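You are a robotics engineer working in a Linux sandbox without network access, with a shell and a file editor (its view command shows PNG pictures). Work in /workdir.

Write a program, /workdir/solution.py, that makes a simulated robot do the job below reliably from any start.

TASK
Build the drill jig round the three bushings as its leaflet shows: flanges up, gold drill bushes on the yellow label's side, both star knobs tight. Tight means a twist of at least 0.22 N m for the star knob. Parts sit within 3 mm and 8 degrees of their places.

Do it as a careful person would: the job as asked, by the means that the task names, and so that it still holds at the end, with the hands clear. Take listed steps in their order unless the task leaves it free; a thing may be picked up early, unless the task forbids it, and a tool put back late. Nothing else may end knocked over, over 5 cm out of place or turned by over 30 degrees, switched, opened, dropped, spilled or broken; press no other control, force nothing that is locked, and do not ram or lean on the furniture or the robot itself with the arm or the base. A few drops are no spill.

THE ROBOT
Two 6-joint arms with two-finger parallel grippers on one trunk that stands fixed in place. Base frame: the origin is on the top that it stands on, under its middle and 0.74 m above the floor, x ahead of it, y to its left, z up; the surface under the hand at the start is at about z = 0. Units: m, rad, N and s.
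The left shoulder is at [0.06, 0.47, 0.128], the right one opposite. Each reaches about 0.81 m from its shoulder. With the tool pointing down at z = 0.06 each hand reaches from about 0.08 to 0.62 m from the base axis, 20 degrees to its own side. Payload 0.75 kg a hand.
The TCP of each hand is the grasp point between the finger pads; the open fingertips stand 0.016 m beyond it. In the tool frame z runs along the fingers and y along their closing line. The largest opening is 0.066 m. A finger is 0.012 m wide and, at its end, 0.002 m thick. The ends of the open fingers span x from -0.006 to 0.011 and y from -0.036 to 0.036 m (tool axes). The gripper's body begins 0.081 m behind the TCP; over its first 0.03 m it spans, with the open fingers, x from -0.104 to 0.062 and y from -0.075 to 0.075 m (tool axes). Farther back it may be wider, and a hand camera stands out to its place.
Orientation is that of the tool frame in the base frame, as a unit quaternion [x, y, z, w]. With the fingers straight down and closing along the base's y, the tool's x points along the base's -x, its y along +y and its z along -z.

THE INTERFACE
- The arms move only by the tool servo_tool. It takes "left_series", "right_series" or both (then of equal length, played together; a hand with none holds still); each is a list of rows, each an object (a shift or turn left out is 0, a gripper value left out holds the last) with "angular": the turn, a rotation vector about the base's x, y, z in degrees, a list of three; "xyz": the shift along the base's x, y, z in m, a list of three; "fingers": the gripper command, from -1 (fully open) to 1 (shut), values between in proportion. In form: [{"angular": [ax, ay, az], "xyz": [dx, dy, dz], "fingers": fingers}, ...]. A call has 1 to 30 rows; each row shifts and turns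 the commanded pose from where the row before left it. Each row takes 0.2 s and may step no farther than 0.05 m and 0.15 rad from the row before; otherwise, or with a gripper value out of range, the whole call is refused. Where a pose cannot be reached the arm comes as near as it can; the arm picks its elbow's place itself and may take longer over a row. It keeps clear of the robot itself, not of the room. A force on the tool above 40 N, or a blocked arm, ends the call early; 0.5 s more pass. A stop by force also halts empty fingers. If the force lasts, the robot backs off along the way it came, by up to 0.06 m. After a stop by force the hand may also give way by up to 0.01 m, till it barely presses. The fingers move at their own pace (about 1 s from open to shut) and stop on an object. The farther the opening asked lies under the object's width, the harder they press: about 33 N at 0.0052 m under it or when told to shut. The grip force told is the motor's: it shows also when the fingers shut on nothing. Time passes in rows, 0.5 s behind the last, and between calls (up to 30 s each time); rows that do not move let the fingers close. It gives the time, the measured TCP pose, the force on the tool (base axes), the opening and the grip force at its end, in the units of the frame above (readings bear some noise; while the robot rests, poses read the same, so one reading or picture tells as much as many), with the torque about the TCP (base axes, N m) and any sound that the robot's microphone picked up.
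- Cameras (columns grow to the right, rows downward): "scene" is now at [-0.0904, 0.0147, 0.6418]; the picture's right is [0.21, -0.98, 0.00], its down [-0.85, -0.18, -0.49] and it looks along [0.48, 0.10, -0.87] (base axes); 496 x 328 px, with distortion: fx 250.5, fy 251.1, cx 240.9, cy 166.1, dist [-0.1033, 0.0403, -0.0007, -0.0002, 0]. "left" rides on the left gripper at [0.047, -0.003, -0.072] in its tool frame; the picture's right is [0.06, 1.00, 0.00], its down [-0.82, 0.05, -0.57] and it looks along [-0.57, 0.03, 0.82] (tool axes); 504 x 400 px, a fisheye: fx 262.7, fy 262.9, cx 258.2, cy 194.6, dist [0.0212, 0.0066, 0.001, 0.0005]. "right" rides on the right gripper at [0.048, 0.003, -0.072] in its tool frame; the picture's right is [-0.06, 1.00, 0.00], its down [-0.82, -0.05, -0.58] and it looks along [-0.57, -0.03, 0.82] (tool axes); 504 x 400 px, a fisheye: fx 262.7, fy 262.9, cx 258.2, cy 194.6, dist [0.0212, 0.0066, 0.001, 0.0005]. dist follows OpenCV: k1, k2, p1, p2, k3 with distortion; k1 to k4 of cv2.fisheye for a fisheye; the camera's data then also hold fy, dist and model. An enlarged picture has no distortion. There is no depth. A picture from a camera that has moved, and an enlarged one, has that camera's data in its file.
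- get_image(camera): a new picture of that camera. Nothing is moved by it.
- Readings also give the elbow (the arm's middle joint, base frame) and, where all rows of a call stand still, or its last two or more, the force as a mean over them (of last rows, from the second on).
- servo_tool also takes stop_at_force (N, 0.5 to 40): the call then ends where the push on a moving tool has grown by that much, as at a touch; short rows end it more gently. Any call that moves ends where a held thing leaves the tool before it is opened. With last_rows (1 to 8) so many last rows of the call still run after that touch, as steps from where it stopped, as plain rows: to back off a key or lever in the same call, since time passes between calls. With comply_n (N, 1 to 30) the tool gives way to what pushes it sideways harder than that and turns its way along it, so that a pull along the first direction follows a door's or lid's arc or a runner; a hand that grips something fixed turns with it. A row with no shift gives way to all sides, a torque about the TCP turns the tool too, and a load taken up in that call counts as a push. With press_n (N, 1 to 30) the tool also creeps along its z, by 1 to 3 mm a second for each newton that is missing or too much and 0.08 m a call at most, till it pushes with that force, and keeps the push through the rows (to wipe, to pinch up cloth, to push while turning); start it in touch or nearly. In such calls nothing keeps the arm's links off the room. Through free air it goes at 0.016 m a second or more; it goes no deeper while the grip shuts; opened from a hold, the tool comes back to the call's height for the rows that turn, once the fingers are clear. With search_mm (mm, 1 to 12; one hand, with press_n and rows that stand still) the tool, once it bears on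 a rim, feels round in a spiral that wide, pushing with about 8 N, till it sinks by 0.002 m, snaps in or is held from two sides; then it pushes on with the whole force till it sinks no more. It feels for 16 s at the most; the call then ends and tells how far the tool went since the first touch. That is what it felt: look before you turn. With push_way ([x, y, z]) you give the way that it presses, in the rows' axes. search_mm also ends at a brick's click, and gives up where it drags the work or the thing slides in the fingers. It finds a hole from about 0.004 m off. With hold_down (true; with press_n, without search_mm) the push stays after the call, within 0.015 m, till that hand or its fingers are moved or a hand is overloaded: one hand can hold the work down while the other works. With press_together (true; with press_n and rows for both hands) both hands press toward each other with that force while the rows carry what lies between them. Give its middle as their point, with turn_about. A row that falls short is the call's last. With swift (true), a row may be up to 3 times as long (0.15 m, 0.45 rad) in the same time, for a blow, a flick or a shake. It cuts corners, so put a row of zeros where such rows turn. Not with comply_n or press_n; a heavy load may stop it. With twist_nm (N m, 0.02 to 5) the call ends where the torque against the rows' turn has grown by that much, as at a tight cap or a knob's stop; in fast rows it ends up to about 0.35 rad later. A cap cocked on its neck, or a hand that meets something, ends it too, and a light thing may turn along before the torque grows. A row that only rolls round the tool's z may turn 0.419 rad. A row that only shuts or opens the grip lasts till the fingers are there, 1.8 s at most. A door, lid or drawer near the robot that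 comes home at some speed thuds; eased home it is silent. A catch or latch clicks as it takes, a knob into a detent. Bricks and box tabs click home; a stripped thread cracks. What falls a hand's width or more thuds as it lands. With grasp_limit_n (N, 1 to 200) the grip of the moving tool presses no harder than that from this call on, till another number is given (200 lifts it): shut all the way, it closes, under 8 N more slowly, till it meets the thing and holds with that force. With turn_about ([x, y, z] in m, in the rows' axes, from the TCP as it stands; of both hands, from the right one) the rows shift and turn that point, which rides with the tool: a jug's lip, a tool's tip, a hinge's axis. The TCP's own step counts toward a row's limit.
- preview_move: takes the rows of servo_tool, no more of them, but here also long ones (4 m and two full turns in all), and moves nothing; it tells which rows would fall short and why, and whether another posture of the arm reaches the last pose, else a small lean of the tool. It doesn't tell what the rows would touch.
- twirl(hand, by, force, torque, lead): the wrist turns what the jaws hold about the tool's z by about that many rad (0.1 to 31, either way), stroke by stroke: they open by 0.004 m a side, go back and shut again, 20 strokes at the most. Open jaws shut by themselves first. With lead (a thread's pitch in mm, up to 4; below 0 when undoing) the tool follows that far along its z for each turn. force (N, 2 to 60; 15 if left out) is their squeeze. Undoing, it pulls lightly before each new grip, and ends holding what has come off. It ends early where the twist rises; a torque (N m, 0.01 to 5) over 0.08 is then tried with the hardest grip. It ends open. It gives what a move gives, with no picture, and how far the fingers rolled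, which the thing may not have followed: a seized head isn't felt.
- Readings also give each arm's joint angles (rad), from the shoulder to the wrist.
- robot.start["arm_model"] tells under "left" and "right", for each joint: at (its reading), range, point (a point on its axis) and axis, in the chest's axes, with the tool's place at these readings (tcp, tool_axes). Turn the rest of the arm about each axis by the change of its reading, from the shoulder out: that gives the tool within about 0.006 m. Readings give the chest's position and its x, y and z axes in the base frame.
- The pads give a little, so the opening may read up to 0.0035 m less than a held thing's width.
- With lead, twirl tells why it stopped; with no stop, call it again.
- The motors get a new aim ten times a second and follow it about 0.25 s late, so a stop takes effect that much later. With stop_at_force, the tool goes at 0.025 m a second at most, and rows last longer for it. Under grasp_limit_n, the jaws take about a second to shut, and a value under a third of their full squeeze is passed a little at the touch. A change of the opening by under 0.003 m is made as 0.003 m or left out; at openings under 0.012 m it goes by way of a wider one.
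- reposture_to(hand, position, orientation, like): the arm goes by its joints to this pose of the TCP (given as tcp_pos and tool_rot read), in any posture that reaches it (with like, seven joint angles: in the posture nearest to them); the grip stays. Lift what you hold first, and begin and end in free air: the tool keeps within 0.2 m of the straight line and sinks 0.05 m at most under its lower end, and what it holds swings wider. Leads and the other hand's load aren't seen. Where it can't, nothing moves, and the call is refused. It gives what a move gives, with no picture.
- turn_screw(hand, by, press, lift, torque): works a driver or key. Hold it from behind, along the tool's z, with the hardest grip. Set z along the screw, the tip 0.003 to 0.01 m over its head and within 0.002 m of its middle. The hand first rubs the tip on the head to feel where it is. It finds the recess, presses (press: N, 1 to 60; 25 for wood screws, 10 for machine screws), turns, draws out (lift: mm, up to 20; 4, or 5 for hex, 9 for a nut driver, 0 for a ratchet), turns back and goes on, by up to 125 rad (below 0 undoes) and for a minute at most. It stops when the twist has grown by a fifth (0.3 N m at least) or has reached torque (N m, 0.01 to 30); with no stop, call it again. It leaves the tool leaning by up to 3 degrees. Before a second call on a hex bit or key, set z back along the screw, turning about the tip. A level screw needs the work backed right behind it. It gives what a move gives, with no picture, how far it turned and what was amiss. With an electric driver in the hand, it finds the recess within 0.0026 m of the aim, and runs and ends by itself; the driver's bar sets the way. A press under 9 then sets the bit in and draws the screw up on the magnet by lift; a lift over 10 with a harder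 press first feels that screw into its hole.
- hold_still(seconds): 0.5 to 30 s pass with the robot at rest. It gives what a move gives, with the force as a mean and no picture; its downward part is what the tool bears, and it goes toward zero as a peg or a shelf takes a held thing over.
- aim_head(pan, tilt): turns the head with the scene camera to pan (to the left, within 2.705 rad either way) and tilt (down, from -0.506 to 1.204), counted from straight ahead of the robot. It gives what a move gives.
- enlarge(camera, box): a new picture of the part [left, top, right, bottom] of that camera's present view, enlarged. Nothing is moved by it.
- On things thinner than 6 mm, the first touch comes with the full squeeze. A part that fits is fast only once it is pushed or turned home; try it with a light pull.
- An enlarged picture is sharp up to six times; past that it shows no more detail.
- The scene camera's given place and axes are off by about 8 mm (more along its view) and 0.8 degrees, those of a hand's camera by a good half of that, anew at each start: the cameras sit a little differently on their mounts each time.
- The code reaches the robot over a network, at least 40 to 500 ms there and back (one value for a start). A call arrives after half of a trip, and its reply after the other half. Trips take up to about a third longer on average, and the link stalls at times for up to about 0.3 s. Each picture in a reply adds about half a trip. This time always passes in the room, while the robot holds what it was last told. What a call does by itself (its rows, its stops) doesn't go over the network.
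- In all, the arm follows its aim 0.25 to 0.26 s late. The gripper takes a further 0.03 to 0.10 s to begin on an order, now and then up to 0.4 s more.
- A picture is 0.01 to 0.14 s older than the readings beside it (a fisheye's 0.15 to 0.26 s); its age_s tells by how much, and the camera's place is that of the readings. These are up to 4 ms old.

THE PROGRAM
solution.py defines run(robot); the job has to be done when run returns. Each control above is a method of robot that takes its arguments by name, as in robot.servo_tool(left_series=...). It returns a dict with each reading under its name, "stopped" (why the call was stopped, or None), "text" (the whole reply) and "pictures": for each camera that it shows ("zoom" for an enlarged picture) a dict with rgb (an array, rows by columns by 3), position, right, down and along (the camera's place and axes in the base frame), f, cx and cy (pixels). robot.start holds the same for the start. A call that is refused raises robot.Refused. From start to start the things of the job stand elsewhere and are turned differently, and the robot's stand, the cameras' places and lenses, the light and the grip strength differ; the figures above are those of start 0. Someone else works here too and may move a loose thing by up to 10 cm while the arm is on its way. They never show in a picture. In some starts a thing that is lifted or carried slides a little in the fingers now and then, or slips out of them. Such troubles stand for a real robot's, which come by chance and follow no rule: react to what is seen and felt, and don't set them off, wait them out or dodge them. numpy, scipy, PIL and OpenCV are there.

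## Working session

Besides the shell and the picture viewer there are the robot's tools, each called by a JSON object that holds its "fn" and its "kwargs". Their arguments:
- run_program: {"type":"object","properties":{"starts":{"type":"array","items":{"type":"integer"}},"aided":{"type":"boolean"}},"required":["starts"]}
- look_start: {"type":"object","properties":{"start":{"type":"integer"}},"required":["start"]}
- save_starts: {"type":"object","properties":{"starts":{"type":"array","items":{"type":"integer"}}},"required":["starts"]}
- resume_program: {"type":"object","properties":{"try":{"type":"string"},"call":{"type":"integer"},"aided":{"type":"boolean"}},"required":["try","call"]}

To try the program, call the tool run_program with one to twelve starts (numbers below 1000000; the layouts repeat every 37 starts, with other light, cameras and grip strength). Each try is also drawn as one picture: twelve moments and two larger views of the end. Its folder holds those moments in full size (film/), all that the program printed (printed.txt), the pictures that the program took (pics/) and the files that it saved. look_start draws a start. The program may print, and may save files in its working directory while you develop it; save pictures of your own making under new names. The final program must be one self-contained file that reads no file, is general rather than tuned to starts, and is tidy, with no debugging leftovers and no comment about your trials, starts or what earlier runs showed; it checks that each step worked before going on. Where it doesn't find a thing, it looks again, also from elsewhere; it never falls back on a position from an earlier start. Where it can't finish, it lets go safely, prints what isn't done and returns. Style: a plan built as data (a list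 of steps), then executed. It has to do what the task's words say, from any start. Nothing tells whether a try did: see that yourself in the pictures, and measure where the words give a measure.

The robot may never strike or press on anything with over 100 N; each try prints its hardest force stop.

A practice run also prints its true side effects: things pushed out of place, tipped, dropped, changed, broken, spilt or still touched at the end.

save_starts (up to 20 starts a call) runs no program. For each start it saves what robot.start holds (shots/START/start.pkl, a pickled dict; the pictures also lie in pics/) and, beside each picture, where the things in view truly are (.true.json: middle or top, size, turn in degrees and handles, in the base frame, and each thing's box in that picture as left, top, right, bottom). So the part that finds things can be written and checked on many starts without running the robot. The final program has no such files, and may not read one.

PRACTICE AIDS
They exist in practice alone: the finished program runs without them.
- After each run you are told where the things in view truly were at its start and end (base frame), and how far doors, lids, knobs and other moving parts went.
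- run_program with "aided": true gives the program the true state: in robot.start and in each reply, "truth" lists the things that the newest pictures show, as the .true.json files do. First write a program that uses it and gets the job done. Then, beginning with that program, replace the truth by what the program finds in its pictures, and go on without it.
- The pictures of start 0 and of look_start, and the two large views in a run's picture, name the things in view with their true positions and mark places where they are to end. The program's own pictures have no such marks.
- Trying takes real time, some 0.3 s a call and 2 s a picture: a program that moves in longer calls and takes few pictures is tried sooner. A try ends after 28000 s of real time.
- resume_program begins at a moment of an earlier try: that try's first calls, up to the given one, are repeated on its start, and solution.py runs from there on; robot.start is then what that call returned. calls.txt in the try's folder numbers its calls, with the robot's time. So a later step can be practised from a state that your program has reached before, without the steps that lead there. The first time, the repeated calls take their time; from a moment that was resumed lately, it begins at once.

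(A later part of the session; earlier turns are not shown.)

```bash
cd /workdir/dev; sed -n 1,340p src/60_job.py
```

```text
# ---------------------------------------------------------------- the plan

@dataclass(frozen=True)
class Step:
    """A skill of Job, applied to parts of one kind and their seats: x, y, z (mm) and yaw (degrees) on the base."""
    skill: str
    kind: Kind
    seats: tuple


KNOB_SEATS = tuple((x, 0, 81, 0) for x in STUDS)
PLAN = [
    Step("fit", SPIGOT, tuple((x, 0, 10, 0) for x in NESTS)),
    Step("fit", BUSHING, tuple((x, 0, 34, 0) for x in NESTS)),
    Step("fit", PILLAR, tuple((x, 0, 24, 0) for x in STUDS)),
    Step("fit", PLATE, ((0, 0, 60, 0),)),
    Step("fit", WASHER, tuple((x, 0, 72, -90) for x in STUDS)),
    Step("fit", KNOB, KNOB_SEATS),
    Step("tighten", KNOB, KNOB_SEATS),
    Step("fit", GOLD, tuple((x, -ROW, 61, 0) for x in NESTS)),
    Step("fit", BLACK, tuple((x, ROW, 61, 0) for x in NESTS)),
]
LEAD = 1.25 * MM / (2 * np.pi)   # how far a knob sinks for each rad
STROKE = 4 * np.pi / 3           # four lobes
TIGHT = 0.4                      # N m as read, which includes the wrist's friction
SURE = 0.52                      # the score from which a thing counts as found
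PATIENCE = 14                    # attempts that one step may take


def seat_pose(seat):
    return standing(*np.array(seat[:3]) * MM, np.radians(seat[3]))


def level(T, z=0.0):
    return standing(*T[:2, 3], z, yaw_of(T))


def turned(T, angles, heights=(0,)):
    return [nudged(T, (0, 0, z * MM, 0, 0, np.radians(angle))) for z in heights for angle in angles]


# ---------------------------------------------------------------- the bench

class Bench:
    """What is known of the things on the bench, and the ways of getting about and looking at them."""

    def __init__(self, robot):
        self.robot = robot
        self.arms = [Arm(robot, side) for side in ("left", "right")]
        self.scene_correction = pose()
        self.base, self.calibrated = None, False
        self.fixtures, self.loose, self.refuted = [], [], []
        self.fitted = {}    # (kind, seat): pose on the base

    def things(self):
        fitted = [Thing(kind, self.base.T @ T, 1.0) for (kind, _), T in self.fitted.items()]
        return [self.base] + self.fixtures + self.loose + fitted

    def jig(self):
        return Group([(BASE.shape, pose())] + [(kind.shape, T) for (kind, _), T in self.fitted.items()])

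    def wanted(self):
        return {step.kind: sum((step.kind, seat) not in self.fitted for seat in step.seats) for step in PLAN}

    def travel(self, arm, T):
        """Lifts the hand, crosses the bench clear of everything tall, and ends over T or at it."""
        load = (arm.hold, arm.held.kind) if arm.held else ()
        path = arm.rise(CRUISE - lowest(arm.tool(), *load))
        end = arm.solve(cruising(T, *load))
        if end is None:
            raise Trouble("a pose lies out of reach")
        room = Room(self.fixtures, self.arms)
        hulls = HAND + [member[0] for member in arm.fingers().members]
        if arm.held:
            hulls.append(Hull(moved(arm.hold, arm.held.kind.shape.bounds) / MM))
        routes = [[end]]
        for x, y, z in ((0.28, 0.2, 0.18), (0.22, 0.12, 0.25), (0.3, 0.35, 0.25)):
            via = arm.solve(pose((x, np.sign(arm.shoulder[1]) * y, z), pointing(0)))
            routes.append([np.r_[via[:5], (path[-1][5] + end[5]) / 2], end])
        ways = []
        for stops in routes:
            way = [q for a, b in zip([path[-1]] + stops, stops) for q in arm.swing(a, b)]
            ways.append((min(min(room.gap(arm.tool(q), hulls, 0.25), arm.wall_gap(q) + 0.005) for q in way[::2]), way))
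            if ways[-1][0] > 0.02:
                break
        arm.follow(path + max(ways, key=lambda way: way[0])[1])

    def park(self, *arms):
        for arm in arms:
            T = pose((0.33, 0.96 * arm.shoulder[1], 0.26), pointing(0))
            if norm(difference(arm.tool(), T)[:3]) > 0.03:
                self.travel(arm, T)

    def visit(self, arm, T):
        """Parks the other arm and brings this one to T."""
        self.park(*(other for other in self.arms if other is not arm))
        self.travel(arm, T)
        if norm(difference(arm.tool(), T)[:3]) > 0.008:
            arm.move(T)

    def viewpoints(self, arm, targets, distances):
        """Poses, high over the bench, from which the hand's camera looks at one of the targets."""
        room, poses = Room(self.things(), self.arms), []
        for yaw, lean, target, distance in itertools.product(np.radians(ROUND[::2]), (-0.35, 0, 0.25), targets, distances):
            R = pointing(yaw, lean)
            tool = pose(target - R @ moved(arm.mount, UP * distance), R)
            if lowest(tool) > CRUISE and arm.strain(tool) < 0.5 and room.hand_gap(tool) >= 0.03:
                poses.append(tool)
        return poses

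    def look_at(self, target, distances, away=None):
        """Brings a hand's camera to look down at a point, from the side that faces away. Gives the arm, or None."""
        options = [(arm, tool) for arm in self.arms for tool in self.viewpoints(arm, [target], distances)]
        if not options:
            return None

        def cost(option):
            arm, tool = option
            view = (tool @ arm.mount)[:3, 2]
            return view[2] + 0.3 * norm(tool[:3, 3] - arm.tool()[:3, 3]) + (0 if away is None else unit(view[:2]) @ away[:2])

        arm, tool = min(options, key=cost)
        self.visit(arm, tool)
        return arm

    def overview(self):
        """The scene camera's picture of the bench, and a sharper one stitched from enlargements."""
        self.park(*self.arms)
        wide = Picture(self.robot.get_image(camera="scene")["pictures"]["scene"])
        wide.T = self.scene_correction @ wide.told
        bench = grid(np.linspace(-0.09, 0.66, 6), np.linspace(-0.62, 0.62, 6), [0])
        return wide, sharpened(self.robot, "scene", wide, bench, (4, 2))

    def find_base(self):
        """Finds the base and its label with the scene camera, turning the head if need be."""
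        for pan, tilt in ((0, 1.1), (0.15, 1.0), (-0.15, 1.2)):
            self.robot.aim_head(pan=pan, tilt=tilt)
            wide, sharp = self.overview()
            masks = colours(sharp)
            fit = find_large(sharp, BASE, masks["green"], (0, 0, 0.015), (0,))
            T = label_side(sharp, masks["gold"], fit.T)
            if fit.support > 0.45 and T is not None:
                return wide, sharp, refine(sharp, BASE.shape, T, slack((5, 5, 6), (1, 1, 1)))
        raise Trouble("the base was not found")

    def find_fixtures(self, wide, sharp):
        fits = {LEAFLET: find_large(wide, LEAFLET, colours(wide)["blue"], (0.027, -0.103, 0.044), (np.pi / 2, -np.pi / 2)),
                RACK: find_large(sharp, RACK, colours(sharp)["wood"], (0, 0, 0.015), (0, np.pi / 2))}
        found = [Thing(kind, level(fit.T)) for kind, fit in fits.items() if fit.support > 0.5]
        self.fixtures = found + [old for old in self.fixtures if all(old.kind is not new.kind for new in found)]

    def find_walls(self, wide):
        """Finds where, if at all, a wall shows beside the bench. It stands a little beyond the bench's edge."""
        wall = colours(wide)["beige"]
        for arm in self.arms:
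            for y in np.arange(0.54, 0.8, 0.01):
                if share(wide, wall, grid(np.linspace(0.1, 0.55, 30), [np.sign(arm.shoulder[1]) * y], [0])) > 0.4:
                    break
            arm.wall = y + 0.04

    def guesses_in(self, picture, kinds, known, centre, reach):
        """Guesses at the parts of these kinds in a picture, other than the known ones."""
        plates = []
        picture.blockers += robot_solids(self.arms) + [(t.kind.shape, t.T) for t in self.fixtures if t.kind is LEAFLET]
        if PLATE in kinds:
            fit = find_large(picture, PLATE, colours(picture)["blue"], (0, 0, 0.01), (0,))
            flat = fit.T[2, 3] < 0.008 and lean_of(fit.T) < 0.06
            if fit.support > 0.55 and on_bench(fit.T[:3, 3]) and picture.visible(fit.T[None, :3, 3])[0]:
                plates = [Thing(PLATE, level(fit.T) if flat else fit.T, fit.support)]
        return plates + find_small(picture, [kind for kind in SMALL if kind in kinds], known + plates, centre, reach)

    def examine(self, arm, thing):
        """The thing as an enlarged picture from the hand's camera shows it, scored by how well it fits."""
        kind = thing.kind
        picture = arm.look(None if kind is PLATE else thing.surroundings)
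        turns = [0] if kind.alike is ROUND and abs(thing.T[2, 2]) > 0.9 else range(-12, 13, 3)
        fit = locate(picture, kind.shape, turned(thing.T, turns, (-4, 2)), 0.018, slack((4, 4, 2), (0.4, 0.4, 4)))
        turn = about_z(difference(fit.T, thing.T)[5] * (len(turns) > 1))
        in_view = fit.count > 60 and picture.visible(moved(fit.T, kind.shape.cloud)).mean() > 0.55
        return Thing(kind, pose(fit.T[:3, 3], turn @ thing.T[:3, :3]), fit.support * in_view)

    def search(self, target, missing, known, hints):
        """The missing parts that a hand's camera makes sure of round a target."""
        arm, found = self.look_at(target, (0.25, 0.3, 0.35)), []
        if arm:
            guesses = self.guesses_in(arm.look(), missing, known, target, 0.2)
            guesses += [hint for hint in hints if norm(hint.middle - target) < 0.2]
            for guess in sorted(guesses, key=lambda guess: -guess.score)[:8]:
                if guess.score > 0.3 and not any(clash(guess, thing) and thing.score > 0.65 for thing in found):
                    found.append(self.examine(arm, guess))
        return [thing for thing in found if thing.score > SURE]

    def find_loose(self, sharp):
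        """Finds the loose parts in the scene's picture, and looks with the hands for those that it leaves in doubt."""
        self.loose, wanted = [], self.wanted()
        guesses = self.guesses_in(sharp, [kind for kind in wanted if wanted[kind]], self.things(), np.zeros(2), np.inf)
        guesses = [guess for guess in guesses if not any(
            guess.kind is old.kind and norm(guess.middle - old.middle) < 0.008
            and abs(lean_of(guess.T) - lean_of(old.T)) < 0.1 for old in self.refuted)]
        targets = list(grid((0.08, 0.28, 0.48), (-0.45, -0.15, 0.15, 0.45), [0.012]))
        while True:
            self.loose = likeliest(guesses, wanted)
            doubtful = [thing for thing in self.loose if thing.score < SURE]
            missing = [kind for kind in wanted if sum(t.kind is kind and t.score >= SURE for t in self.loose) < wanted[kind]]
            if not targets or not missing:
                return
            hints = np.array([thing.middle for thing in doubtful + self.refuted[-1:]] or [self.base.T[:3, 3]])
            target = targets.pop(int(np.argmin([norm(hints - target).min() for target in targets])))
            guesses += self.search(target, missing, [thing for thing in self.things() if thing not in doubtful], doubtful)

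    def calibrate_arms(self):
        """Calibrates the hands' cameras on the fingers, and the arms on widely differing views of the base."""
        sightings, rough = [], self.base.T
        for arm in self.arms:
            poses = self.viewpoints(arm, moved(rough, [(-0.05, 0, 0.02), (0.05, 0, 0.02)]), (0.25, 0.3))
            mounted, count = False, 0
            for tool in varied(arm, poses, 5, 3):
                self.visit(arm, tool)
                picture = arm.look()
                mounted = mounted or fit_mount(arm, picture)
                guesses = turned(self.base.T, np.linspace(-5, 5, 7), (-12, 0, 12))
                fit = locate(picture, BASE.shape, guesses, 0.045, slack((10, 10, 10), (2, 2, 2)))
                if mounted and fit.support > 0.5:
                    sightings.append(sighting(arm, fit))
                    self.base.T, count = calibrate(self.arms, sightings, rough), count + 1
                if count == 5:
                    break
            if count < 3:
                raise Trouble(f"the {arm.side} hand's camera did not find the base")

    def get_ready(self):
        """Finds the base, calibrates both arms and all cameras on it, and then finds the parts."""
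        for arm in self.arms:
            arm.spread(OPENING)
        wide, sharp, seen = self.find_base()
        self.base = Thing(BASE, level(seen.T))
        self.find_fixtures(wide, sharp)
        self.calibrate_arms()
        self.scene_correction = scene_correction(sharp, seen, self.base.T) @ self.scene_correction
        wide.T = sharp.T = self.scene_correction @ wide.told
        self.calibrated = True
        self.find_walls(wide)
        self.find_fixtures(wide, sharp)
        self.find_loose(sharp)

    def survey(self):
        """Finds everything afresh."""
        wide, sharp = self.overview()
        doubt = slack((4, 4, 3), (0.5, 0.5, 2))
        here = locate(sharp, self.jig(), [self.base.T], 0.008, doubt)
        anywhere = locate(sharp, self.jig(), turned(self.base.T, range(-45, 46, 3)), 0.12, doubt)
        if anywhere.support > here.support + 0.15:
            self.base.T = level(anywhere.T)
        self.find_fixtures(wide, sharp)
        self.find_loose(sharp)

    def sight_jig(self, arm, reach, closely=False):
        """Where the hand's camera sees the jig."""
        picture = arm.look()
        if arm.held:
            picture.blockers.append((arm.held.kind.shape, arm.tool() @ arm.hold))
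        guesses = turned(self.base.T, np.linspace(-1.8, 1.8, 5) if reach > 0.01 else [0])
        fit = locate(picture, self.jig(), guesses, reach, slack((3, 3, 2), (0.4, 0.4, 1)))
        if fit.support < 0.35:
            raise Trouble("the jig is not where it was")
        if closely:
            sharp = sharpened(self.robot, arm.side, picture, picture.on_level(picture.outline(self.jig(), fit.T)[1], 0), (1, 3))
            fit = locate(sharp, self.jig(), turned(fit.T, (-0.5, 0, 0.5)), 0.002, slack((2, 2, 2), (0.4, 0.4, 1)))
        self.base.T = level(fit.T)
        return fit.T

    def sight_held(self, arm):
        """Measures how the held thing sits in the fingers, and tells whether it was seen there."""
        kind, T = arm.held.kind, arm.tool() @ arm.hold
        shape = kind.shape
        picture = arm.look(None if kind is PLATE else moved(T, shape.middle + 1.3 * (shape.bounds - shape.middle)))
        tool, pinch = arm.tool(), pose(np.array(kind.pinch) * MM)

        def best(tilts, depths, reach, doubt):
            guesses = [tool @ pinch @ pose(UP * z * MM, (0, np.radians(tilt), 0)) @ inverse(pinch) @ arm.hold
                       for tilt in tilts for z in depths]
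            return locate(picture, shape, guesses, reach, slack((2, 0.5, 2), (1, doubt, 2), tool))

        fit = best([0], (-3, 0, 3), 0.005, 2)
        if fit.support < 0.48:
            slid = best(range(-30, 31, 6), (-6, -2, 2, 6), 0.009, 4)
            fit = slid if slid.support > fit.support + 0.04 else fit
        if fit.support > 0.3:
            arm.hold = inverse(tool) @ fit.T
        return fit.support > 0.3

    def sight_seat(self, arm, kind, seat):
        """The pose, on the base, of the part that the hand's camera sees at a seat, and how well it fits."""
        known = self.fitted.pop((kind, seat), None)
        try:
            shape, place = kind.shape, seat_pose(seat)
            picture = arm.look()
            both = Group([(self.jig(), pose())] + [(shape, place if known is None else known)] * (kind is not KNOB))
            picture.blockers += [(shape, self.base.T @ shifted(place, UP * z * MM)) for z in (0, 9) if kind is KNOB]
            jig = locate(picture, both, [self.base.T], 0.01, slack((3, 3, 2), (0.4, 0.4, 1))).T
            if kind is not PLATE:
                picture = arm.look(Thing(kind, jig @ place).surroundings)
            picture.blockers.append((self.jig(), jig))
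        finally:
            if known is not None:
                self.fitted[kind, seat] = known
        guesses = turned(jig @ place, range(0, 60, 3), (0, 2.5, 5, 7.5)) if kind is KNOB else [jig @ place]
        fit = locate(picture, shape, guesses, 0.004, slack((1, 1, 2 if kind is KNOB else 1), (0.3, 0.3, 3)))
        return jig, Thing(kind, inverse(jig) @ fit.T, fit.support)


# ---------------------------------------------------------------- the job

@dataclass
class Target:
    """The place, on the jig as last seen, to which an arm brings the part that it holds."""
    arm: Arm
    jig: np.ndarray
    place: np.ndarray

    @property
    def entry(self):
        return self.arm.held.kind.entry * MM

    def tool(self, height, offset=(0, 0)):
        """The tool's pose with the part so high over its place."""
        return self.jig @ shifted(self.place, (*offset, height)) @ inverse(self.arm.hold)

    def error(self, point=(0, 0, 0)):
        """How far a point of the part is from its place, in the jig's axes."""
        return moved(inverse(self.jig) @ self.arm.tool() @ self.arm.hold, point) - moved(self.place, point)

    def ends(self):
        """That error at both ends of the part's underside."""
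        return np.array([self.error((x, 0, 0)) for x in 0.85 * self.arm.held.kind.shape.bounds[[0, -1], 0]])

    def hover(self):
        """Comes down in steps till the part is centred just over its entry. Gives how far it trails in height."""
```

```bash
cd /workdir/dev; sed -n 341,660p src/60_job.py
```

```text
        for height in np.array([12, 7, 3, 9, 5, 2.5, 9, 5, 2.5]) * MM:
            self.arm.move(self.tool(self.entry + height), 0.01)
            if height < 4 * MM and norm(self.ends()[:, :2]).max() < 1.4 * MM:
                break
        return np.clip(0.8 * (self.error()[2] - self.entry - height), -0.002, 0.003)

    def lower(self, height, offset=(0, 0)):
        self.arm.move(self.tool(height, offset), 0.004, free=False)

    def wiggle(self, height, width):
        """Circles the part about its place and swings it, with only the joints that leave its height alone."""
        times = np.linspace(0, 1, 28)
        radii = width * np.minimum(0.3 + times, 1) * np.minimum(8 * (1 - times), 1)
        swings = np.c_[2 * np.sin(22 * times), np.zeros((28, 3)), 5 * np.cos(22 * times), 6 * np.sin(13 * times)]
        self.arm.follow(list(self.arm.postures([self.tool(height)]) + swings * radii[:, None]), free=False)


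class Job(Bench):
    """The skills that carry out the plan."""

    def __init__(self, robot):
        super().__init__(robot)
        self.tight = set()

    def open_seats(self, step):
        done = self.fitted if step.skill == "fit" else self.tight
        return [seat for seat in step.seats if (step.kind, seat) not in done]

    def pick(self, move):
        """Looks at the thing from close by, pinches it and lifts it a little."""
        arm, thing, kind = move.arm, move.thing, move.thing.kind
        width, waist = thing.waist
        arm.spread(max(move.opening, 0.05))
        self.visit(arm, move.grip @ pose(-UP * APPROACH * (1.5 if kind is PLATE else 1)))
        seen = self.examine(arm, thing)
        if seen.score < 0.4:
            self.refuted.append(thing)
            raise Trouble(f"the {kind.name} is not where it was")
        grip = gripping(seen, seen.T[:3, :3] @ thing.T[:3, :3].T @ move.grip[:3, :3])
        thing.T = seen.T
        if abs(arm.width - move.opening) > 0.004:
            arm.spread(move.opening)
        arm.move(grip @ pose(-UP * 0.025))
        arm.move(grip, 0.01)
        for _ in range(2):
            error = norm(difference(arm.tool(), grip)[:3])
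            if error > 7 * MM:
                raise Trouble(f"the fingers met something at the {kind.name}")
            if error > 1.8 * MM:
                arm.move(grip)
        thing.T = facing(thing, arm.tool())
        hold = inverse(arm.tool()) @ thing.T
        arm.spread(0)
        if abs(arm.width - (width - 1) * MM) > 4.5 * MM:
            raise Trouble(f"the fingers missed the {kind.name}")
        arm.held, arm.hold = thing, shifted(hold, [0, -moved(hold, waist)[1], 0])
        self.loose.remove(thing)
        arm.doubt += 3 * (kind is PLATE)
        arm.move(shifted(arm.tool(), UP * 0.025), 0.012)

    def let_go(self, arm, lift=0.03):
        arm.spread(min(arm.width + 0.012, OPENING))
        arm.held, arm.doubt = None, arm.doubt + 1
        arm.move(shifted(arm.tool(), UP * 0.02), 0.008)
        arm.follow(arm.rise(lift - 0.02))

    def set_down(self, arm, T):
        """Puts the held thing down on the bench, in the pose T."""
        thing = arm.held
        self.travel(arm, T @ inverse(arm.hold))
        planned = arm.hold
        self.sight_held(arm)
        tool = T @ inverse(arm.hold)
        if arm.strain(tool) == np.inf or moved(tool, HAND_CORNERS)[:, 2].min() < 0.005:
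            tool = shifted(T @ inverse(planned), T[:3, 3] - (T @ inverse(planned) @ arm.hold)[:3, 3])
        arm.move(shifted(tool, UP * 0.02))
        arm.move(shifted(tool, UP * 0.007), 0.008)
        for depth in (2, 6, 10):
            arm.move(shifted(tool, -UP * depth * MM), 0.003, free=False)
            if arm.tool()[2, 3] - tool[2, 3] > (2.5 - depth) * MM:
                break
        thing.T = shifted(T, (arm.tool() @ arm.hold - T)[:3, 3] * [1, 1, 0])
        self.loose.append(thing)
        self.let_go(arm)

    def insert(self, arm, place):
        """Brings the held part into its place on the base, and tells whether it went in."""
        kind, target = arm.held.kind, Target(arm, self.base.T, place)
        side = np.sign(target.jig[:3, 1] @ (arm.shoulder - target.jig[:3, 3]))
        self.travel(arm, target.tool(target.entry + 0.02, (0, 0.07 * side * (kind is PLATE))))
        target.jig = self.sight_jig(arm, 0.025, kind is PLATE)
        if not self.sight_held(arm):
            raise Trouble(f"the {kind.name} was not seen in the fingers")
        arm.move(target.tool(target.entry + 0.02))
        if kind is PLATE:
            return self.thread_plate(arm, target)
        target.jig = self.sight_jig(arm, 0.005)
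        return self.start_knob(arm, target) if kind is KNOB else self.push_home(arm, target)

    def push_home(self, arm, target):
        """Lowers a part into its hole or onto its pin, feeling for that if the part does not find it by itself."""
        target.hover()
        target.lower(target.entry - 0.008)
        if target.error()[2] > target.entry - 0.004:
            arm.press(10, search_mm=5)
        if target.error()[2] > target.entry - 0.004:
            return False
        if target.error()[2] > 0.002:
            slot = target.place[:2, 0] * MM
            target.lower(-0.003, slot if arm.held.kind is WASHER else np.clip(target.error()[:2], -0.003, 0.003) / 2)
        if target.error()[2] > 0.003:
            arm.press(12)
        return target.error()[2] < 0.004

    def start_knob(self, arm, target):
        """Sets a knob on its stud and gives it a first stroke."""
        target.place = target.place @ standing(0, 0, 0, round((arm.roll + STROKE / 2) / (np.pi / 3)) * np.pi / 3)
        arm.follow(arm.swing(arm.q, arm.solve(target.tool(target.entry + 0.02))))
        target.hover()
        target.lower(target.entry - 0.005)
        return arm.twist(STROKE, twist_nm=0.15)

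    def thread_plate(self, arm, target):
        """Eases the plate onto both studs. It swivels between the pads and jams if it tilts, so its ends are watched."""
        def ends():
            self.sight_held(arm)
            return target.ends()[:, 2]

        lag, hold = target.hover(), arm.hold
        shallow = target.entry - 0.005 - lag
        target.lower(shallow)
        for width in (0.004, 0.006, 0.008, 0.005, 0.007, 0.009, None):
            heights = ends()
            if np.ptp(heights) < 0.004 and heights.max() > target.entry - 0.003:
                target.lower(shallow - 0.003)
                heights = ends()
            if heights.max() < target.entry - 0.003:
                break
            if not width or norm(difference(arm.hold, hold)[3:]) > 0.13:
                return False
            target.wiggle(shallow, width if np.ptp(heights) < 0.005 else 0.65 * width)
        for _ in range(5):
            if heights.max() < 0.003 or np.ptp(heights) > 0.007:
                break
            target.lower(max(heights.mean() - 0.006, -0.002) - lag, np.clip(target.error()[:2], -0.002, 0.002))
            heights = ends()
        return True

    def check_seat(self, arm, kind, seat):
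        """Looks whether a part sits in its seat, and takes note of it."""
        jig, seen = self.sight_seat(arm, kind, seat)
        error = difference(seen.T, seat_pose(seat))
        if seen.score < 0.4:
            return False
        self.loose = [thing for thing in self.loose if thing.kind is not kind or not clash(thing, Thing(kind, jig @ seen.T))]
        if norm(error[:2]) < 2.5 * MM and (kind is KNOB or error[2] < 3 * MM) and (kind is not WASHER or abs(error[5]) < 0.1):
            self.fitted[kind, seat] = seen.T if kind is KNOB else seat_pose(seat)
        else:
            self.loose.append(Thing(kind, jig @ seen.T))
        return True

    def fit(self, step):
        """Makes the next move that the step's parts need: into a seat, or out of the way."""
        kind, centre = step.kind, self.base.T[:3, 3]
        goals = {seat: self.base.T @ seat_pose(seat) for seat in self.open_seats(step)}
        parts = sorted((thing for thing in self.loose if thing.kind is kind), key=lambda t: (not t.upright, -t.score))
        if not parts:
            raise Trouble(f"no {kind.name} was found")
        riders = [t for t in self.loose if kind is PLATE and t.kind is not PLATE and t.middle[2] > parts[0].middle[2]
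                  and level_under(t.middle, parts) > 0]
        move = self.next_move(riders, [], centre) if riders else self.next_move(parts, list(goals.values()), centre)
        with move.arm.trying(move.grip):
            self.pick(move)
        with move.arm.trying(move.release):
            self.deliver(move, next((seat for seat, goal in goals.items() if goal is move.goal), None))

    def deliver(self, move, seat):
        """Brings the part that was picked into a seat or, without one, to its free place."""
        arm, kind = move.arm, move.thing.kind
        if seat is None:
            self.set_down(arm, move.end)
            return
        place = seat_pose(seat) @ inverse(move.goal) @ move.end
        if not any(self.insert(arm, place) for _ in range(1 if kind is PLATE else 3)):
            raise Trouble(f"the {kind.name} did not go home")
        self.let_go(arm, 0.055)
        if not self.check_seat(arm, kind, seat):
            raise Trouble(f"the {kind.name} was not seen in its seat")

    def next_move(self, parts, goals, centre):
        for part in parts:
            move = route(self.arms, self.things(), part, goals, centre)
            if move:
                return move
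        for part in parts:
            move = clearing(self.arms, self.things(), self.loose, part, goals, centre)
            if move:
                return move
        self.refuted += parts
        raise Trouble(f"no {parts[0].kind.name} can be reached")

    def tighten(self, step):
        """Turns a knob down its stud, stroke by stroke, till it is tight."""
        seat = self.open_seats(step)[0]
        knob, centre = Thing(KNOB, self.base.T @ self.fitted[KNOB, seat]), self.base.T[:3, 3]
        options = [(arm, gripping(knob, pointing(yaw))) for arm in self.arms for yaw in np.radians(ROUND)]
        arm, tool = min(options, key=lambda o: o[0].strain(o[1]) + 10 * o[1][:2, 0] @ (centre[:2] - knob.T[:2, 3]))
        arm.shunned.append(tool)
        arm.spread(0.056)
        self.visit(arm, shifted(tool, UP * 0.055))
        jig, seen = self.sight_seat(arm, KNOB, seat)
        if seen.score < 0.4:
            del self.fitted[KNOB, seat]
            raise Trouble("the star knob is not on its stud")
        knob.T = level(jig @ seen.T, (jig @ seen.T)[2, 3])
        to_go = (seen.T[2, 3] - seat[2] * MM) / LEAD
        for _ in range(18):
            grips = [gripping(knob, pointing(yaw_of(knob.T) + turn)) for turn in np.radians(KNOB.holds)]
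            grip = min(grips, key=lambda T: abs(arm.sign * arm.solve(T)[5] + STROKE / 2))
            arm.wind_back(grip)
            arm.spread(0)
            if abs(arm.width - KNOB.width * MM) > 4 * MM:
                raise Trouble("the fingers missed the star knob")
            before = arm.roll
            free = arm.twist(STROKE, 0.4 if to_go > STROKE + 8 else 0.148, twist_nm=0.15)
            tight = not free and self.pull_tight(arm)
            angle = arm.roll - before
            knob.T, to_go = knob.T @ standing(0, 0, -LEAD * angle * (to_go > 0), -angle), to_go - angle
            if tight:
                break
            arm.spread(0.049)
        self.let_go(arm, 0.055)
        self.visit(arm, shifted(tool, UP * 0.05))
        _, seen = self.sight_seat(arm, KNOB, seat)
        self.fitted[KNOB, seat] = seen.T
        if not tight or seen.T[2, 3] - seat[2] * MM > 4 * MM:
            raise Trouble("the star knob did not come tight on its washer")
        self.tight.add((KNOB, seat))

    def pull_tight(self, arm):
        """Turns on in small steps, and tells whether the twist has reached its mark."""
        step = 0.03
        for _ in range(14):
            if arm.roll > 2.85 or not arm.twist(step):
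                return False
            if arm.torque() > TIGHT:
                return True
            step = np.clip(0.7 * (TIGHT - arm.torque()), 0.03, 0.1)
        return False

    def empty_hands(self):
        """Puts back what the hands still hold, opens them and lifts them."""
        for arm in self.arms:
            if arm.held:
                arm.play([{"fingers": 1}])
                if arm.width > 0.005:
                    self.set_down(arm, arm.held.T)
                arm.held = None
            if lowest(arm.tool()) < CRUISE - 0.01:
                arm.spread(min(arm.width + 0.012, OPENING))
                arm.follow(arm.rise(CRUISE - lowest(arm.tool())))
            arm.spread(OPENING)

    def recover(self, step):
        """Gets back to a known state: hands empty, everything found afresh, the step's open seats looked at."""
        self.empty_hands()
        self.survey()
        if step.skill == "fit" and len([t for t in self.loose if t.kind is step.kind and not level_under(t.middle, [self.base])]) < len(self.open_seats(step)):
            for seat in self.open_seats(step):
                arm = self.look_at(moved(self.base.T, seat_pose(seat)[:3, 3] + UP * 0.01), (0.16, 0.2, 0.24))
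                if arm:
                    self.check_seat(arm, step.kind, seat)

    def next_step(self):
        return next((step for step in PLAN if self.open_seats(step)), None)

    def carry_out(self):
        """Works through the plan, starting afresh after each trouble, till it is done or a step has had its attempts."""
        attempts, troubled = dict.fromkeys(PLAN, 0), False
        while (step := self.next_step()) and attempts[step] < PATIENCE:
            attempts[step] += 1
            try:
                if not self.calibrated:
                    self.get_ready()
                elif troubled:
                    self.recover(step)
                troubled = False
                if self.open_seats(step):
                    getattr(self, step.skill)(step)
            except (Trouble, self.robot.Refused) as trouble:
                troubled = True
                print(f"Trying again: {trouble}.")

    def finish(self):
        """Leaves the hands empty and clear of the work, and tells what is not done."""
        for _ in range(3):
            with contextlib.suppress(Trouble, self.robot.Refused):
                self.empty_hands()
                self.park(*self.arms)
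                break
        for step in PLAN:
            if self.open_seats(step):
                print(f"Not done: {step.skill} {step.kind.name} ({len(self.open_seats(step))} of {len(step.seats)}).")


def run(robot):
    job = Job(robot)
    job.carry_out()
    job.finish()
```

```bash
cd /workdir/dev; cat src/25_parts.py src/50_planner.py
```

```text
# ---------------------------------------------------------------- the things on the bench (mm)

ROUND = tuple(range(0, 360, 15))


@dataclass(frozen=True, eq=False)
class Kind:
    """A kind of thing. Its frame has z up from its foot."""
    name: str
    shape: Shape
    colour: str
    painted: tuple = (0, 99)   # heights between which it has that colour
    width: float = 0           # between the fingers that hold it
    grip: float = 0            # height at which they hold it
    upturned: tuple = ()       # that width and height when it stands on its head
    pinch: tuple = (3.5, 0, 12)  # where in the tool's frame that point then lies
    holds: tuple = ROUND       # yaws of the hand to the thing, in degrees, at which they can
    alike: tuple = ROUND       # yaws at which it looks the same
    pitches: tuple = (0,)      # leans, in degrees, at which it can rest
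    entry: float = 0           # how far over its seat it begins to engage


@dataclass(eq=False)
class Thing:
    kind: Kind
    T: np.ndarray
    score: float = 0.0

    @property
    def middle(self):
        return moved(self.T, self.kind.shape.middle)

    @property
    def upright(self):
        return lean_of(self.T) < 0.3

    @property
    def waist(self):
        """Its width (mm) between the fingers, and the point of its own frame at which they hold it."""
        width, height = lean_of(self.T) > 2.7 and self.kind.upturned or (self.kind.width, self.kind.grip)
        return width, UP * height * MM

    @property
    def surroundings(self):
        return self.middle + (self.kind.shape.high[0] + 0.012) * grid((-1, 1), (-1, 1), (-0.5, 0.5))


def box(xs, ys, zs):
    return grid(xs, ys, zs).tolist()


def leaflet_shape():
    """A folded card whose front rises from the y axis and leans towards +x."""
    def spot(across, up):
        return up * np.sin(0.55), across, up * np.cos(0.55)
    corners = [spot(y, up) for y in (-212, 212) for up in (0, 300)] + [(310, -212, 0), (310, 212, 0)]
    lines = [(spot(y, 0), spot(y, 300)) for y in (-212, 212)] + [(spot(-212, up), spot(212, up)) for up in (0, 300)]
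    return Hull(corners, lines)


STUDS, NESTS, ROW = (-115, 115), (-62, 0, 62), 18
LABEL = [(-30.2, -39.1), (30.2, -39.1), (30.2, -25.5), (-30.2, -25.5)]
SOLE = Slab((280, 80, 24), 6, 0.45, [(x, 0, 6.15) for x in NESTS], 0.6, LABEL)
STUD = Lathe([(0, 0), (3.9, 0), (3.9, 65.2), (3.1, 66), (0, 66)])
DRILL_BUSH = Lathe([(2, 0), (3.6, 0), (4.35, 0.75), (4.35, 11), (7.5, 11), (7.5, 20), (6.5, 21), (3.4, 21), (2, 19.6)])

BASE = Kind("base", Group([(SOLE, pose())] + [(STUD, standing(x * MM, 0, SOLE.height)) for x in STUDS]), "green")
RACK = Kind("rack", Slab((150, 140, 22), 6, 1, [(x, y, 5.3) for x in (-50, 0, 50) for y in (-47.5, 0, 47.5)], 1), "wood")
LEAFLET = Kind("leaflet", leaflet_shape(), "blue")
PLATE = Kind("plate", Slab((270, 56, 12), 3, 0.5, [(x, 0, 4.3) for x in STUDS]
                           + [(x, y, 4.55) for x in NESTS for y in (-ROW, ROW)], 0.8),
             "blue", width=56, grip=7.5, holds=(0, 180), alike=(0, 180), entry=30)
SPIGOT = Kind("spigot", Lathe([(0, 0), (4.9, 0), (6.1, 1.2), (6.1, 14), (11.5, 14), (12, 14.5), (12, 23.4), (11.45, 23.95),
                               (7.75, 23.95), (7.75, 41.95), (5.7, 44), (0, 44)]),
              "black", (15, 23), width=15.5, grip=33, upturned=(12.2, 7), pitches=(0, 103, 90, 180), entry=14)
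BUSHING = Kind("bushing", Lathe([(7.9, 0), (14.05, 0), (14.05, 20.45), (22, 20.45), (22, 25.2), (21.2, 26), (9.45, 26),
                                 (7.9, 24.45)]), "grey", width=44, grip=21, upturned=(28.1, 9),
               pitches=(0, 69, 180), entry=20)
PILLAR = Kind("pillar", Lathe([(4.25, 0), (11, 0), (11, 35.45), (10.45, 36), (5.55, 36), (4.25, 34.7)]),
              "grey", width=22, grip=25, pitches=(0, 90), entry=66)
WASHER = Kind("washer", Washer([(0, 0), (17, 0), (17, 8), (16, 9), (0, 9)]), "grey", width=34, grip=7,
              holds=tuple(a + b for a in (0, 180) for b in (-45, -22, 0, 22, 45)), alike=(0,), entry=18)
KNOB = Kind("star knob", Knob(Lathe([(0, 0), (8.8, 0), (8.8, 16), (0, 16)]), 19.8, 2.05, 1.8, 26), "red", (16, 26),
            width=37, grip=21, upturned=(17.6, 6), pinch=(0, 0, 7), holds=ROUND[::4], alike=ROUND[::4],
            pitches=(0, 64, 90, 180), entry=9)
GOLD, BLACK = (Kind(colour + " drill bush", DRILL_BUSH, colour, width=15, grip=17.5, upturned=(15, 14),
                    pitches=(0, 90, 180), entry=11) for colour in ("gold", "black"))
SMALL = (SPIGOT, BUSHING, PILLAR, WASHER, KNOB, GOLD, BLACK)


def post(radius, height, lean=0):
    return Hull([(x + lean * z, y, z) for x, y, _ in arc(radius, 0, radius / 2)[0] for z in (0, height)])


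POLE = Group([(post(60, 40), pose()), (post(28, 450, -0.25), pose())])
ARM_FOOT = Group([(post(112, 22), pose()), (post(60, 170), pose())])


# ---------------------------------------------------------------- the gripper (mm, in the tool's frame)

OPENING = 66 * MM
HAND = [Hull(box((-35, 35), (-78, 78), (-125, -75))),
        Hull(box((-104, 0), (-35, 35), [-81]) + box((-125, 0), (-35, 35), (-160, -111))),
        Hull(box((0, 60), (-20, 20), [-62]) + box((0, 75), (-20, 20), (-120, -85))),
        Hull(box((-42, 42), (-42, 42), (-240, -120)))]
HAND_CORNERS = np.vstack([hull.corners for hull in HAND])
# Points of the hand, each with the distance that the robot keeps between it and the middle of the arm's foot.
KEEP_OFF = np.array([(0, 34, -40, 147), (0, -34, -40, 147), (0, 47, -92, 150), (0, -47, -92, 150),
                     (-82, 0, -186, 169), (35, 0, -113, 143)]) * MM


@lru_cache(maxsize=None)
def fingers(narrow, wide):
    """The room that the fingers sweep between two openings."""
    hulls = []
    for s in (-1, 1):
        def section(xs, inner, outer, z):
            return box(xs, (s * (narrow / 2 + inner), s * (wide / 2 + outer)), [z])
        tip, waist = section((-0.5, 9.5), 0, 0.53, 16.9), section((-17.6, 19.06), 4.73, 20.6, -30)
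        shin = np.add(0.32 * np.array(tip[3]), 0.68 * np.array(waist[3]))
        hulls.append(Hull(tip + waist, [(tip[0], tip[2]), (tip[0], waist[0]), (tip[3], shin)]))
        hulls.append(Hull(waist + section((-27, 29), 6, 27, -45) + section((-27, 29), 7.5, 27, -75)))
    return Group([(hull, pose()) for hull in hulls])


# ---------------------------------------------------------------- choosing grips and ways

CRUISE = 0.125                      # nothing on the bench but the leaflet is this high
APPROACH = 0.06                     # the hand has a last look from this far behind its grip
LEANS = (0, 0.25, -0.25, 0.5, -0.5)
STEEP_LEANS = (0, 0.3, 0.5, 0.65, 0.75, 0.82, 0.88, 0.94, -0.3, -0.5, -0.65, -0.72)
ROLLS = (-0.4, -0.2, 0.2, 0.4)      # of the hand about a round thing that lies on its side
EASY = 2.5                          # a move that costs less than this is made as it is
TIPS = np.array([(9.5, 0, 16.9), (-0.5, 0, 16.9)]) * MM


def gripping(thing, R):
    """The tool's pose that has the axes R and pinches the thing at its waist, with the fingertips off the ground."""
    width, waist = thing.waist
    tool = pose(moved(thing.T, waist) - R @ thing.kind.pinch * MM, R)
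    tips = np.vstack([TIPS + (0, side * (width / 2 + 4) * MM, 0) for side in (-1, 1)])
    ground = moved(thing.T, thing.kind.shape.cloud)[:, 2].min()
    return shifted(tool, UP * max(ground + 0.8 * MM - moved(tool, tips)[:, 2].min(), 0))


def grips(thing):
    """The tool poses at which a thing can be pinched, each with the thing's pose as seen from it."""
    kind, axis = thing.kind, thing.T[:3, 2]
    if abs(axis[2]) > 0.9:
        yaws, rolls = yaw_of(thing.T) + np.radians(kind.holds), ()
    else:
        yaws, rolls = np.arctan2(axis[1], axis[0]) + np.array([0, np.pi]), ROLLS * (kind.alike is ROUND)
    for yaw, lean, roll in [*itertools.product(yaws, LEANS if axis[2] > 0.9 else STEEP_LEANS, [0]),
                            *itertools.product(yaws, LEANS, rolls)]:
        tool = gripping(thing, pose(turn=roll * axis)[:3, :3] @ pointing(yaw, lean))
        yield tool, inverse(tool) @ facing(thing, tool)


def facing(thing, tool):
    """The thing's pose; a round thing is turned about its axis so that its y is the fingers' closing line."""
    if thing.kind.alike is not ROUND:
        return thing.T
    line = thing.T[:3, :3].T @ tool[:3, 1]
    return thing.T @ standing(0, 0, 0, np.arctan2(-line[0], line[1]))


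def lowest(tool, hold=None, kind=None):
    """The height of the lowest point of the hand and of what it holds."""
    points = [HAND_CORNERS, TIPS]
    if kind:
        points.append(moved(hold, kind.shape.bounds))
    return moved(tool, np.vstack(points))[:, 2].min()


def cruising(tool, hold=None, kind=None):
    """The pose straight above, high enough to cross the bench."""
    return shifted(tool, UP * max(CRUISE - lowest(tool, hold, kind), 0))


class Room:
    """The things that a hand has to keep clear of."""

    def __init__(self, things, arms):
        solids = [(thing.kind.shape, thing.T) for thing in things] + robot_solids(arms)
        self.points = np.vstack([moved(T, shape.cloud) for shape, T in solids])
        self.tree = cKDTree(self.points)

    def gap(self, tool, hulls, radius, under=0.03):
        """The least distance between hulls in the tool's frame and anything near, down to so far under them."""
        corners = moved(tool, np.vstack([hull.corners for hull in hulls]))
        near = self.points[self.tree.query_ball_point(corners.mean(0), radius)]
        near = moved(inverse(tool), near[near[:, 2] > corners[:, 2].min() - under])
        return min(hull.distance(near).min(initial=0.03) for hull in hulls)

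    def hand_gap(self, tool):
        return min(self.gap(tool, HAND, 0.18), moved(tool, HAND_CORNERS)[:, 2].min())

    def crowding(self, tool, narrow, wide):
        """How tight it is for the hand with its fingers between two openings (mm); infinite where it won't fit."""
        tips = self.gap(tool, [member[0] for member in fingers(narrow, wide).members], 0.09, -0.5 * MM)
        if tips < 1.5 * MM:
            return np.inf
        body = self.hand_gap(tool)
        return np.inf if body < 5 * MM else 300 * max(9 * MM - tips, 0) + 100 * max(22 * MM - body, 0)

    def passage(self, start, end):
        """How tight it is for the hand on its straight way from one pose to another."""
        shift = (end - start)[:3, 3]
        gap = min(self.hand_gap(shifted(start, part * shift)) for part in (0.35, 0.7, 1))
        return np.inf if gap < 10 * MM else 40 * max(20 * MM - gap, 0)


def robot_solids(arms):
    return [(POLE, pose())] + [(ARM_FOOT, standing(*arm.shoulder[:2])) for arm in arms]


@dataclass
class Move:
    """One pick and place: the tool's pose and opening at the pick; the thing's and the tool's poses at the end."""
    cost: float
    arm: Arm
    thing: Thing
    grip: np.ndarray
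    opening: float
    goal: np.ndarray
    end: np.ndarray
    release: np.ndarray


def best_move(arms, things, thing, goals, turns, centre=None):
    """The cheapest way to bring a thing to one of the goals, turned by any of the turns (degrees), or None."""
    kind, room, costs = thing.kind, Room([other for other in things if other is not thing], arms), {}
    width = thing.waist[0]
    openings = [min(width + spare, OPENING / MM) for spare in (16, 9, 6)]

    def cost(arm, tool, hold, wide):
        """Of being at a pose, and of lifting the thing from there."""
        key = (np.round(tool, 4) + 0.0).tobytes(), wide
        if (arm, key) not in costs:
            high = cruising(tool, hold, kind)
            strain = arm.strain(tool) + 0.3 * arm.strain(high)
            if strain < np.inf and key not in costs:
                costs[key] = room.crowding(tool, width, wide) + room.passage(tool, high)
            costs[arm, key] = strain + costs.get(key, 0) + 6 * (1 + tool[2, 2]), arm.solve(tool)
        return costs[arm, key]

    def approach(arm, grip):
        back = grip @ pose(-UP * APPROACH)
        high = cruising(back)
        return 0.3 * (arm.strain(back) + arm.strain(high)) + room.passage(grip, back) + room.passage(back, high)

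    best = None
    ends = [(goal, goal @ standing(0, 0, 0, turn)) for goal in goals for turn in np.radians(turns)]
    for arm, (grip, hold) in itertools.product(arms, grips(thing)):
        if kind is KNOB and centre is not None and grip[2, 2] > -0.99:
            continue
        first, opening = min((cost(arm, grip, hold, wide)[0] + 0.5 * k ** 2, wide) for k, wide in enumerate(openings))
        if first >= (best.cost if best else np.inf) or (first := first + approach(arm, grip)) == np.inf:
            continue
        back, start = inverse(hold), arm.solve(grip)
        for goal, end in ends:
            release = end @ back
            if release[2, 2] > -0.45:
                continue
            second, finish = cost(arm, release, hold, openings[1])
            if first + second < (best.cost if best else np.inf):
                total = first + second + 0.05 * (norm(finish - start) + norm(start - arm.q))
                if centre is not None:
                    total += 0.4 + 3 * release[:2, 0] @ (centre[:2] - release[:2, 3])
                if not best or total < best.cost:
                    best = Move(total, arm, thing, grip, opening * MM, goal, end, release)
    return best


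def free_spots(arms, things, thing, towards):
    """Free places on the bench for a thing, the best for its way on towards a point first."""
    room = Room([other for other in things if other is not thing], arms)
    spots = grid(np.arange(0.1, 0.5, 0.02), np.arange(-0.44, 0.45, 0.02), [0])
    space = cKDTree(room.points[:, :2]).query(spots[:, :2])[0] - thing.kind.shape.high[0]
    away = norm(spots - thing.middle)
    cost = 0.5 * away - 4 * np.minimum(space, 0.06 if thing.upright else 0.11) + (away < 0.1) * thing.upright
    for point in (thing.middle, towards):
        shoulder = min((arm.shoulder[:2] for arm in arms), key=lambda shoulder: norm(shoulder - point[:2]))
        cost += 8 * np.maximum(np.abs(norm(spots[:, :2] - shoulder) - 0.39) - 0.13, 0)
    chosen = []
    for k in np.argsort(cost):
        if space[k] > 0.018 and len(chosen) < 8 and all(norm(spots[k] - spot) > 0.05 for spot in chosen):
            chosen.append(spots[k])
    return chosen


def route(arms, things, thing, goals, centre):
    """The first move of the easiest way to one of the goals, or to any free place if there are none."""
    kind, others = thing.kind, [other for other in things if other is not thing]
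    direct = best_move(arms, things, thing, goals, kind.alike, centre) if thing.upright else None
    if direct and direct.cost < EASY or kind is PLATE:
        return direct
    limit = direct.cost - 0.7 if direct else np.inf
    spots = free_spots(arms, things, thing, goals[0][:3, 3] if goals else thing.middle)
    firsts = [best_move(arms, things, thing, [standing(*spot)], ROUND)
              for spot in spots[:3 if direct else None] if lean_of(thing.T) < 2.7]
    firsts = [first for first in firsts if first and first.cost < limit]
    for k in np.argsort([first.cost + 0.2 * k for k, first in enumerate(firsts)]):
        there = Thing(kind, firsts[k].goal)
        second = best_move(arms, others, there, goals, kind.alike, centre) if goals else firsts[k]
        if second and second.cost < limit:
            return firsts[k]
    return direct if thing.upright else laying(arms, things, thing, spots)


def laying(arms, things, thing, spots):
    """A move that lays a fallen or upturned thing on its side where it can then be stood up best, or None."""
    kind, others = thing.kind, [other for other in things if other is not thing]
    pitch = np.radians(kind.pitches[1] if lean_of(thing.T) < 2.7 else 90)
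    for some in (spots[:3], spots[3:]):
        seconds = [best_move(arms, others, Thing(kind, resting(kind, spot, 0, pitch, yaw)),
                             [standing(*spot), standing(*spots[0])], ROUND)
                   for spot, yaw in itertools.product(some, np.radians(ROUND[::3]))]
        for second in sorted(filter(None, seconds), key=lambda move: move.cost):
            first = best_move(arms, things, thing, [second.thing.T], (0, 180))
            if first:
                return first
    return None


def clearing(arms, things, loose, thing, goals, centre):
    """A move that takes away a loose neighbour which keeps the hands from the thing, or None."""
    near = [other for other in loose if other is not thing and other.kind is not PLATE
            and norm(other.middle - thing.middle) < 0.1]
    if near and route(arms, [t for t in things if t not in near], thing, goals, centre):
        for other in sorted(near, key=lambda other: norm(other.middle - thing.middle)):
            move = route(arms, things, other, [], centre)
            if move:
                return move
    return None
```

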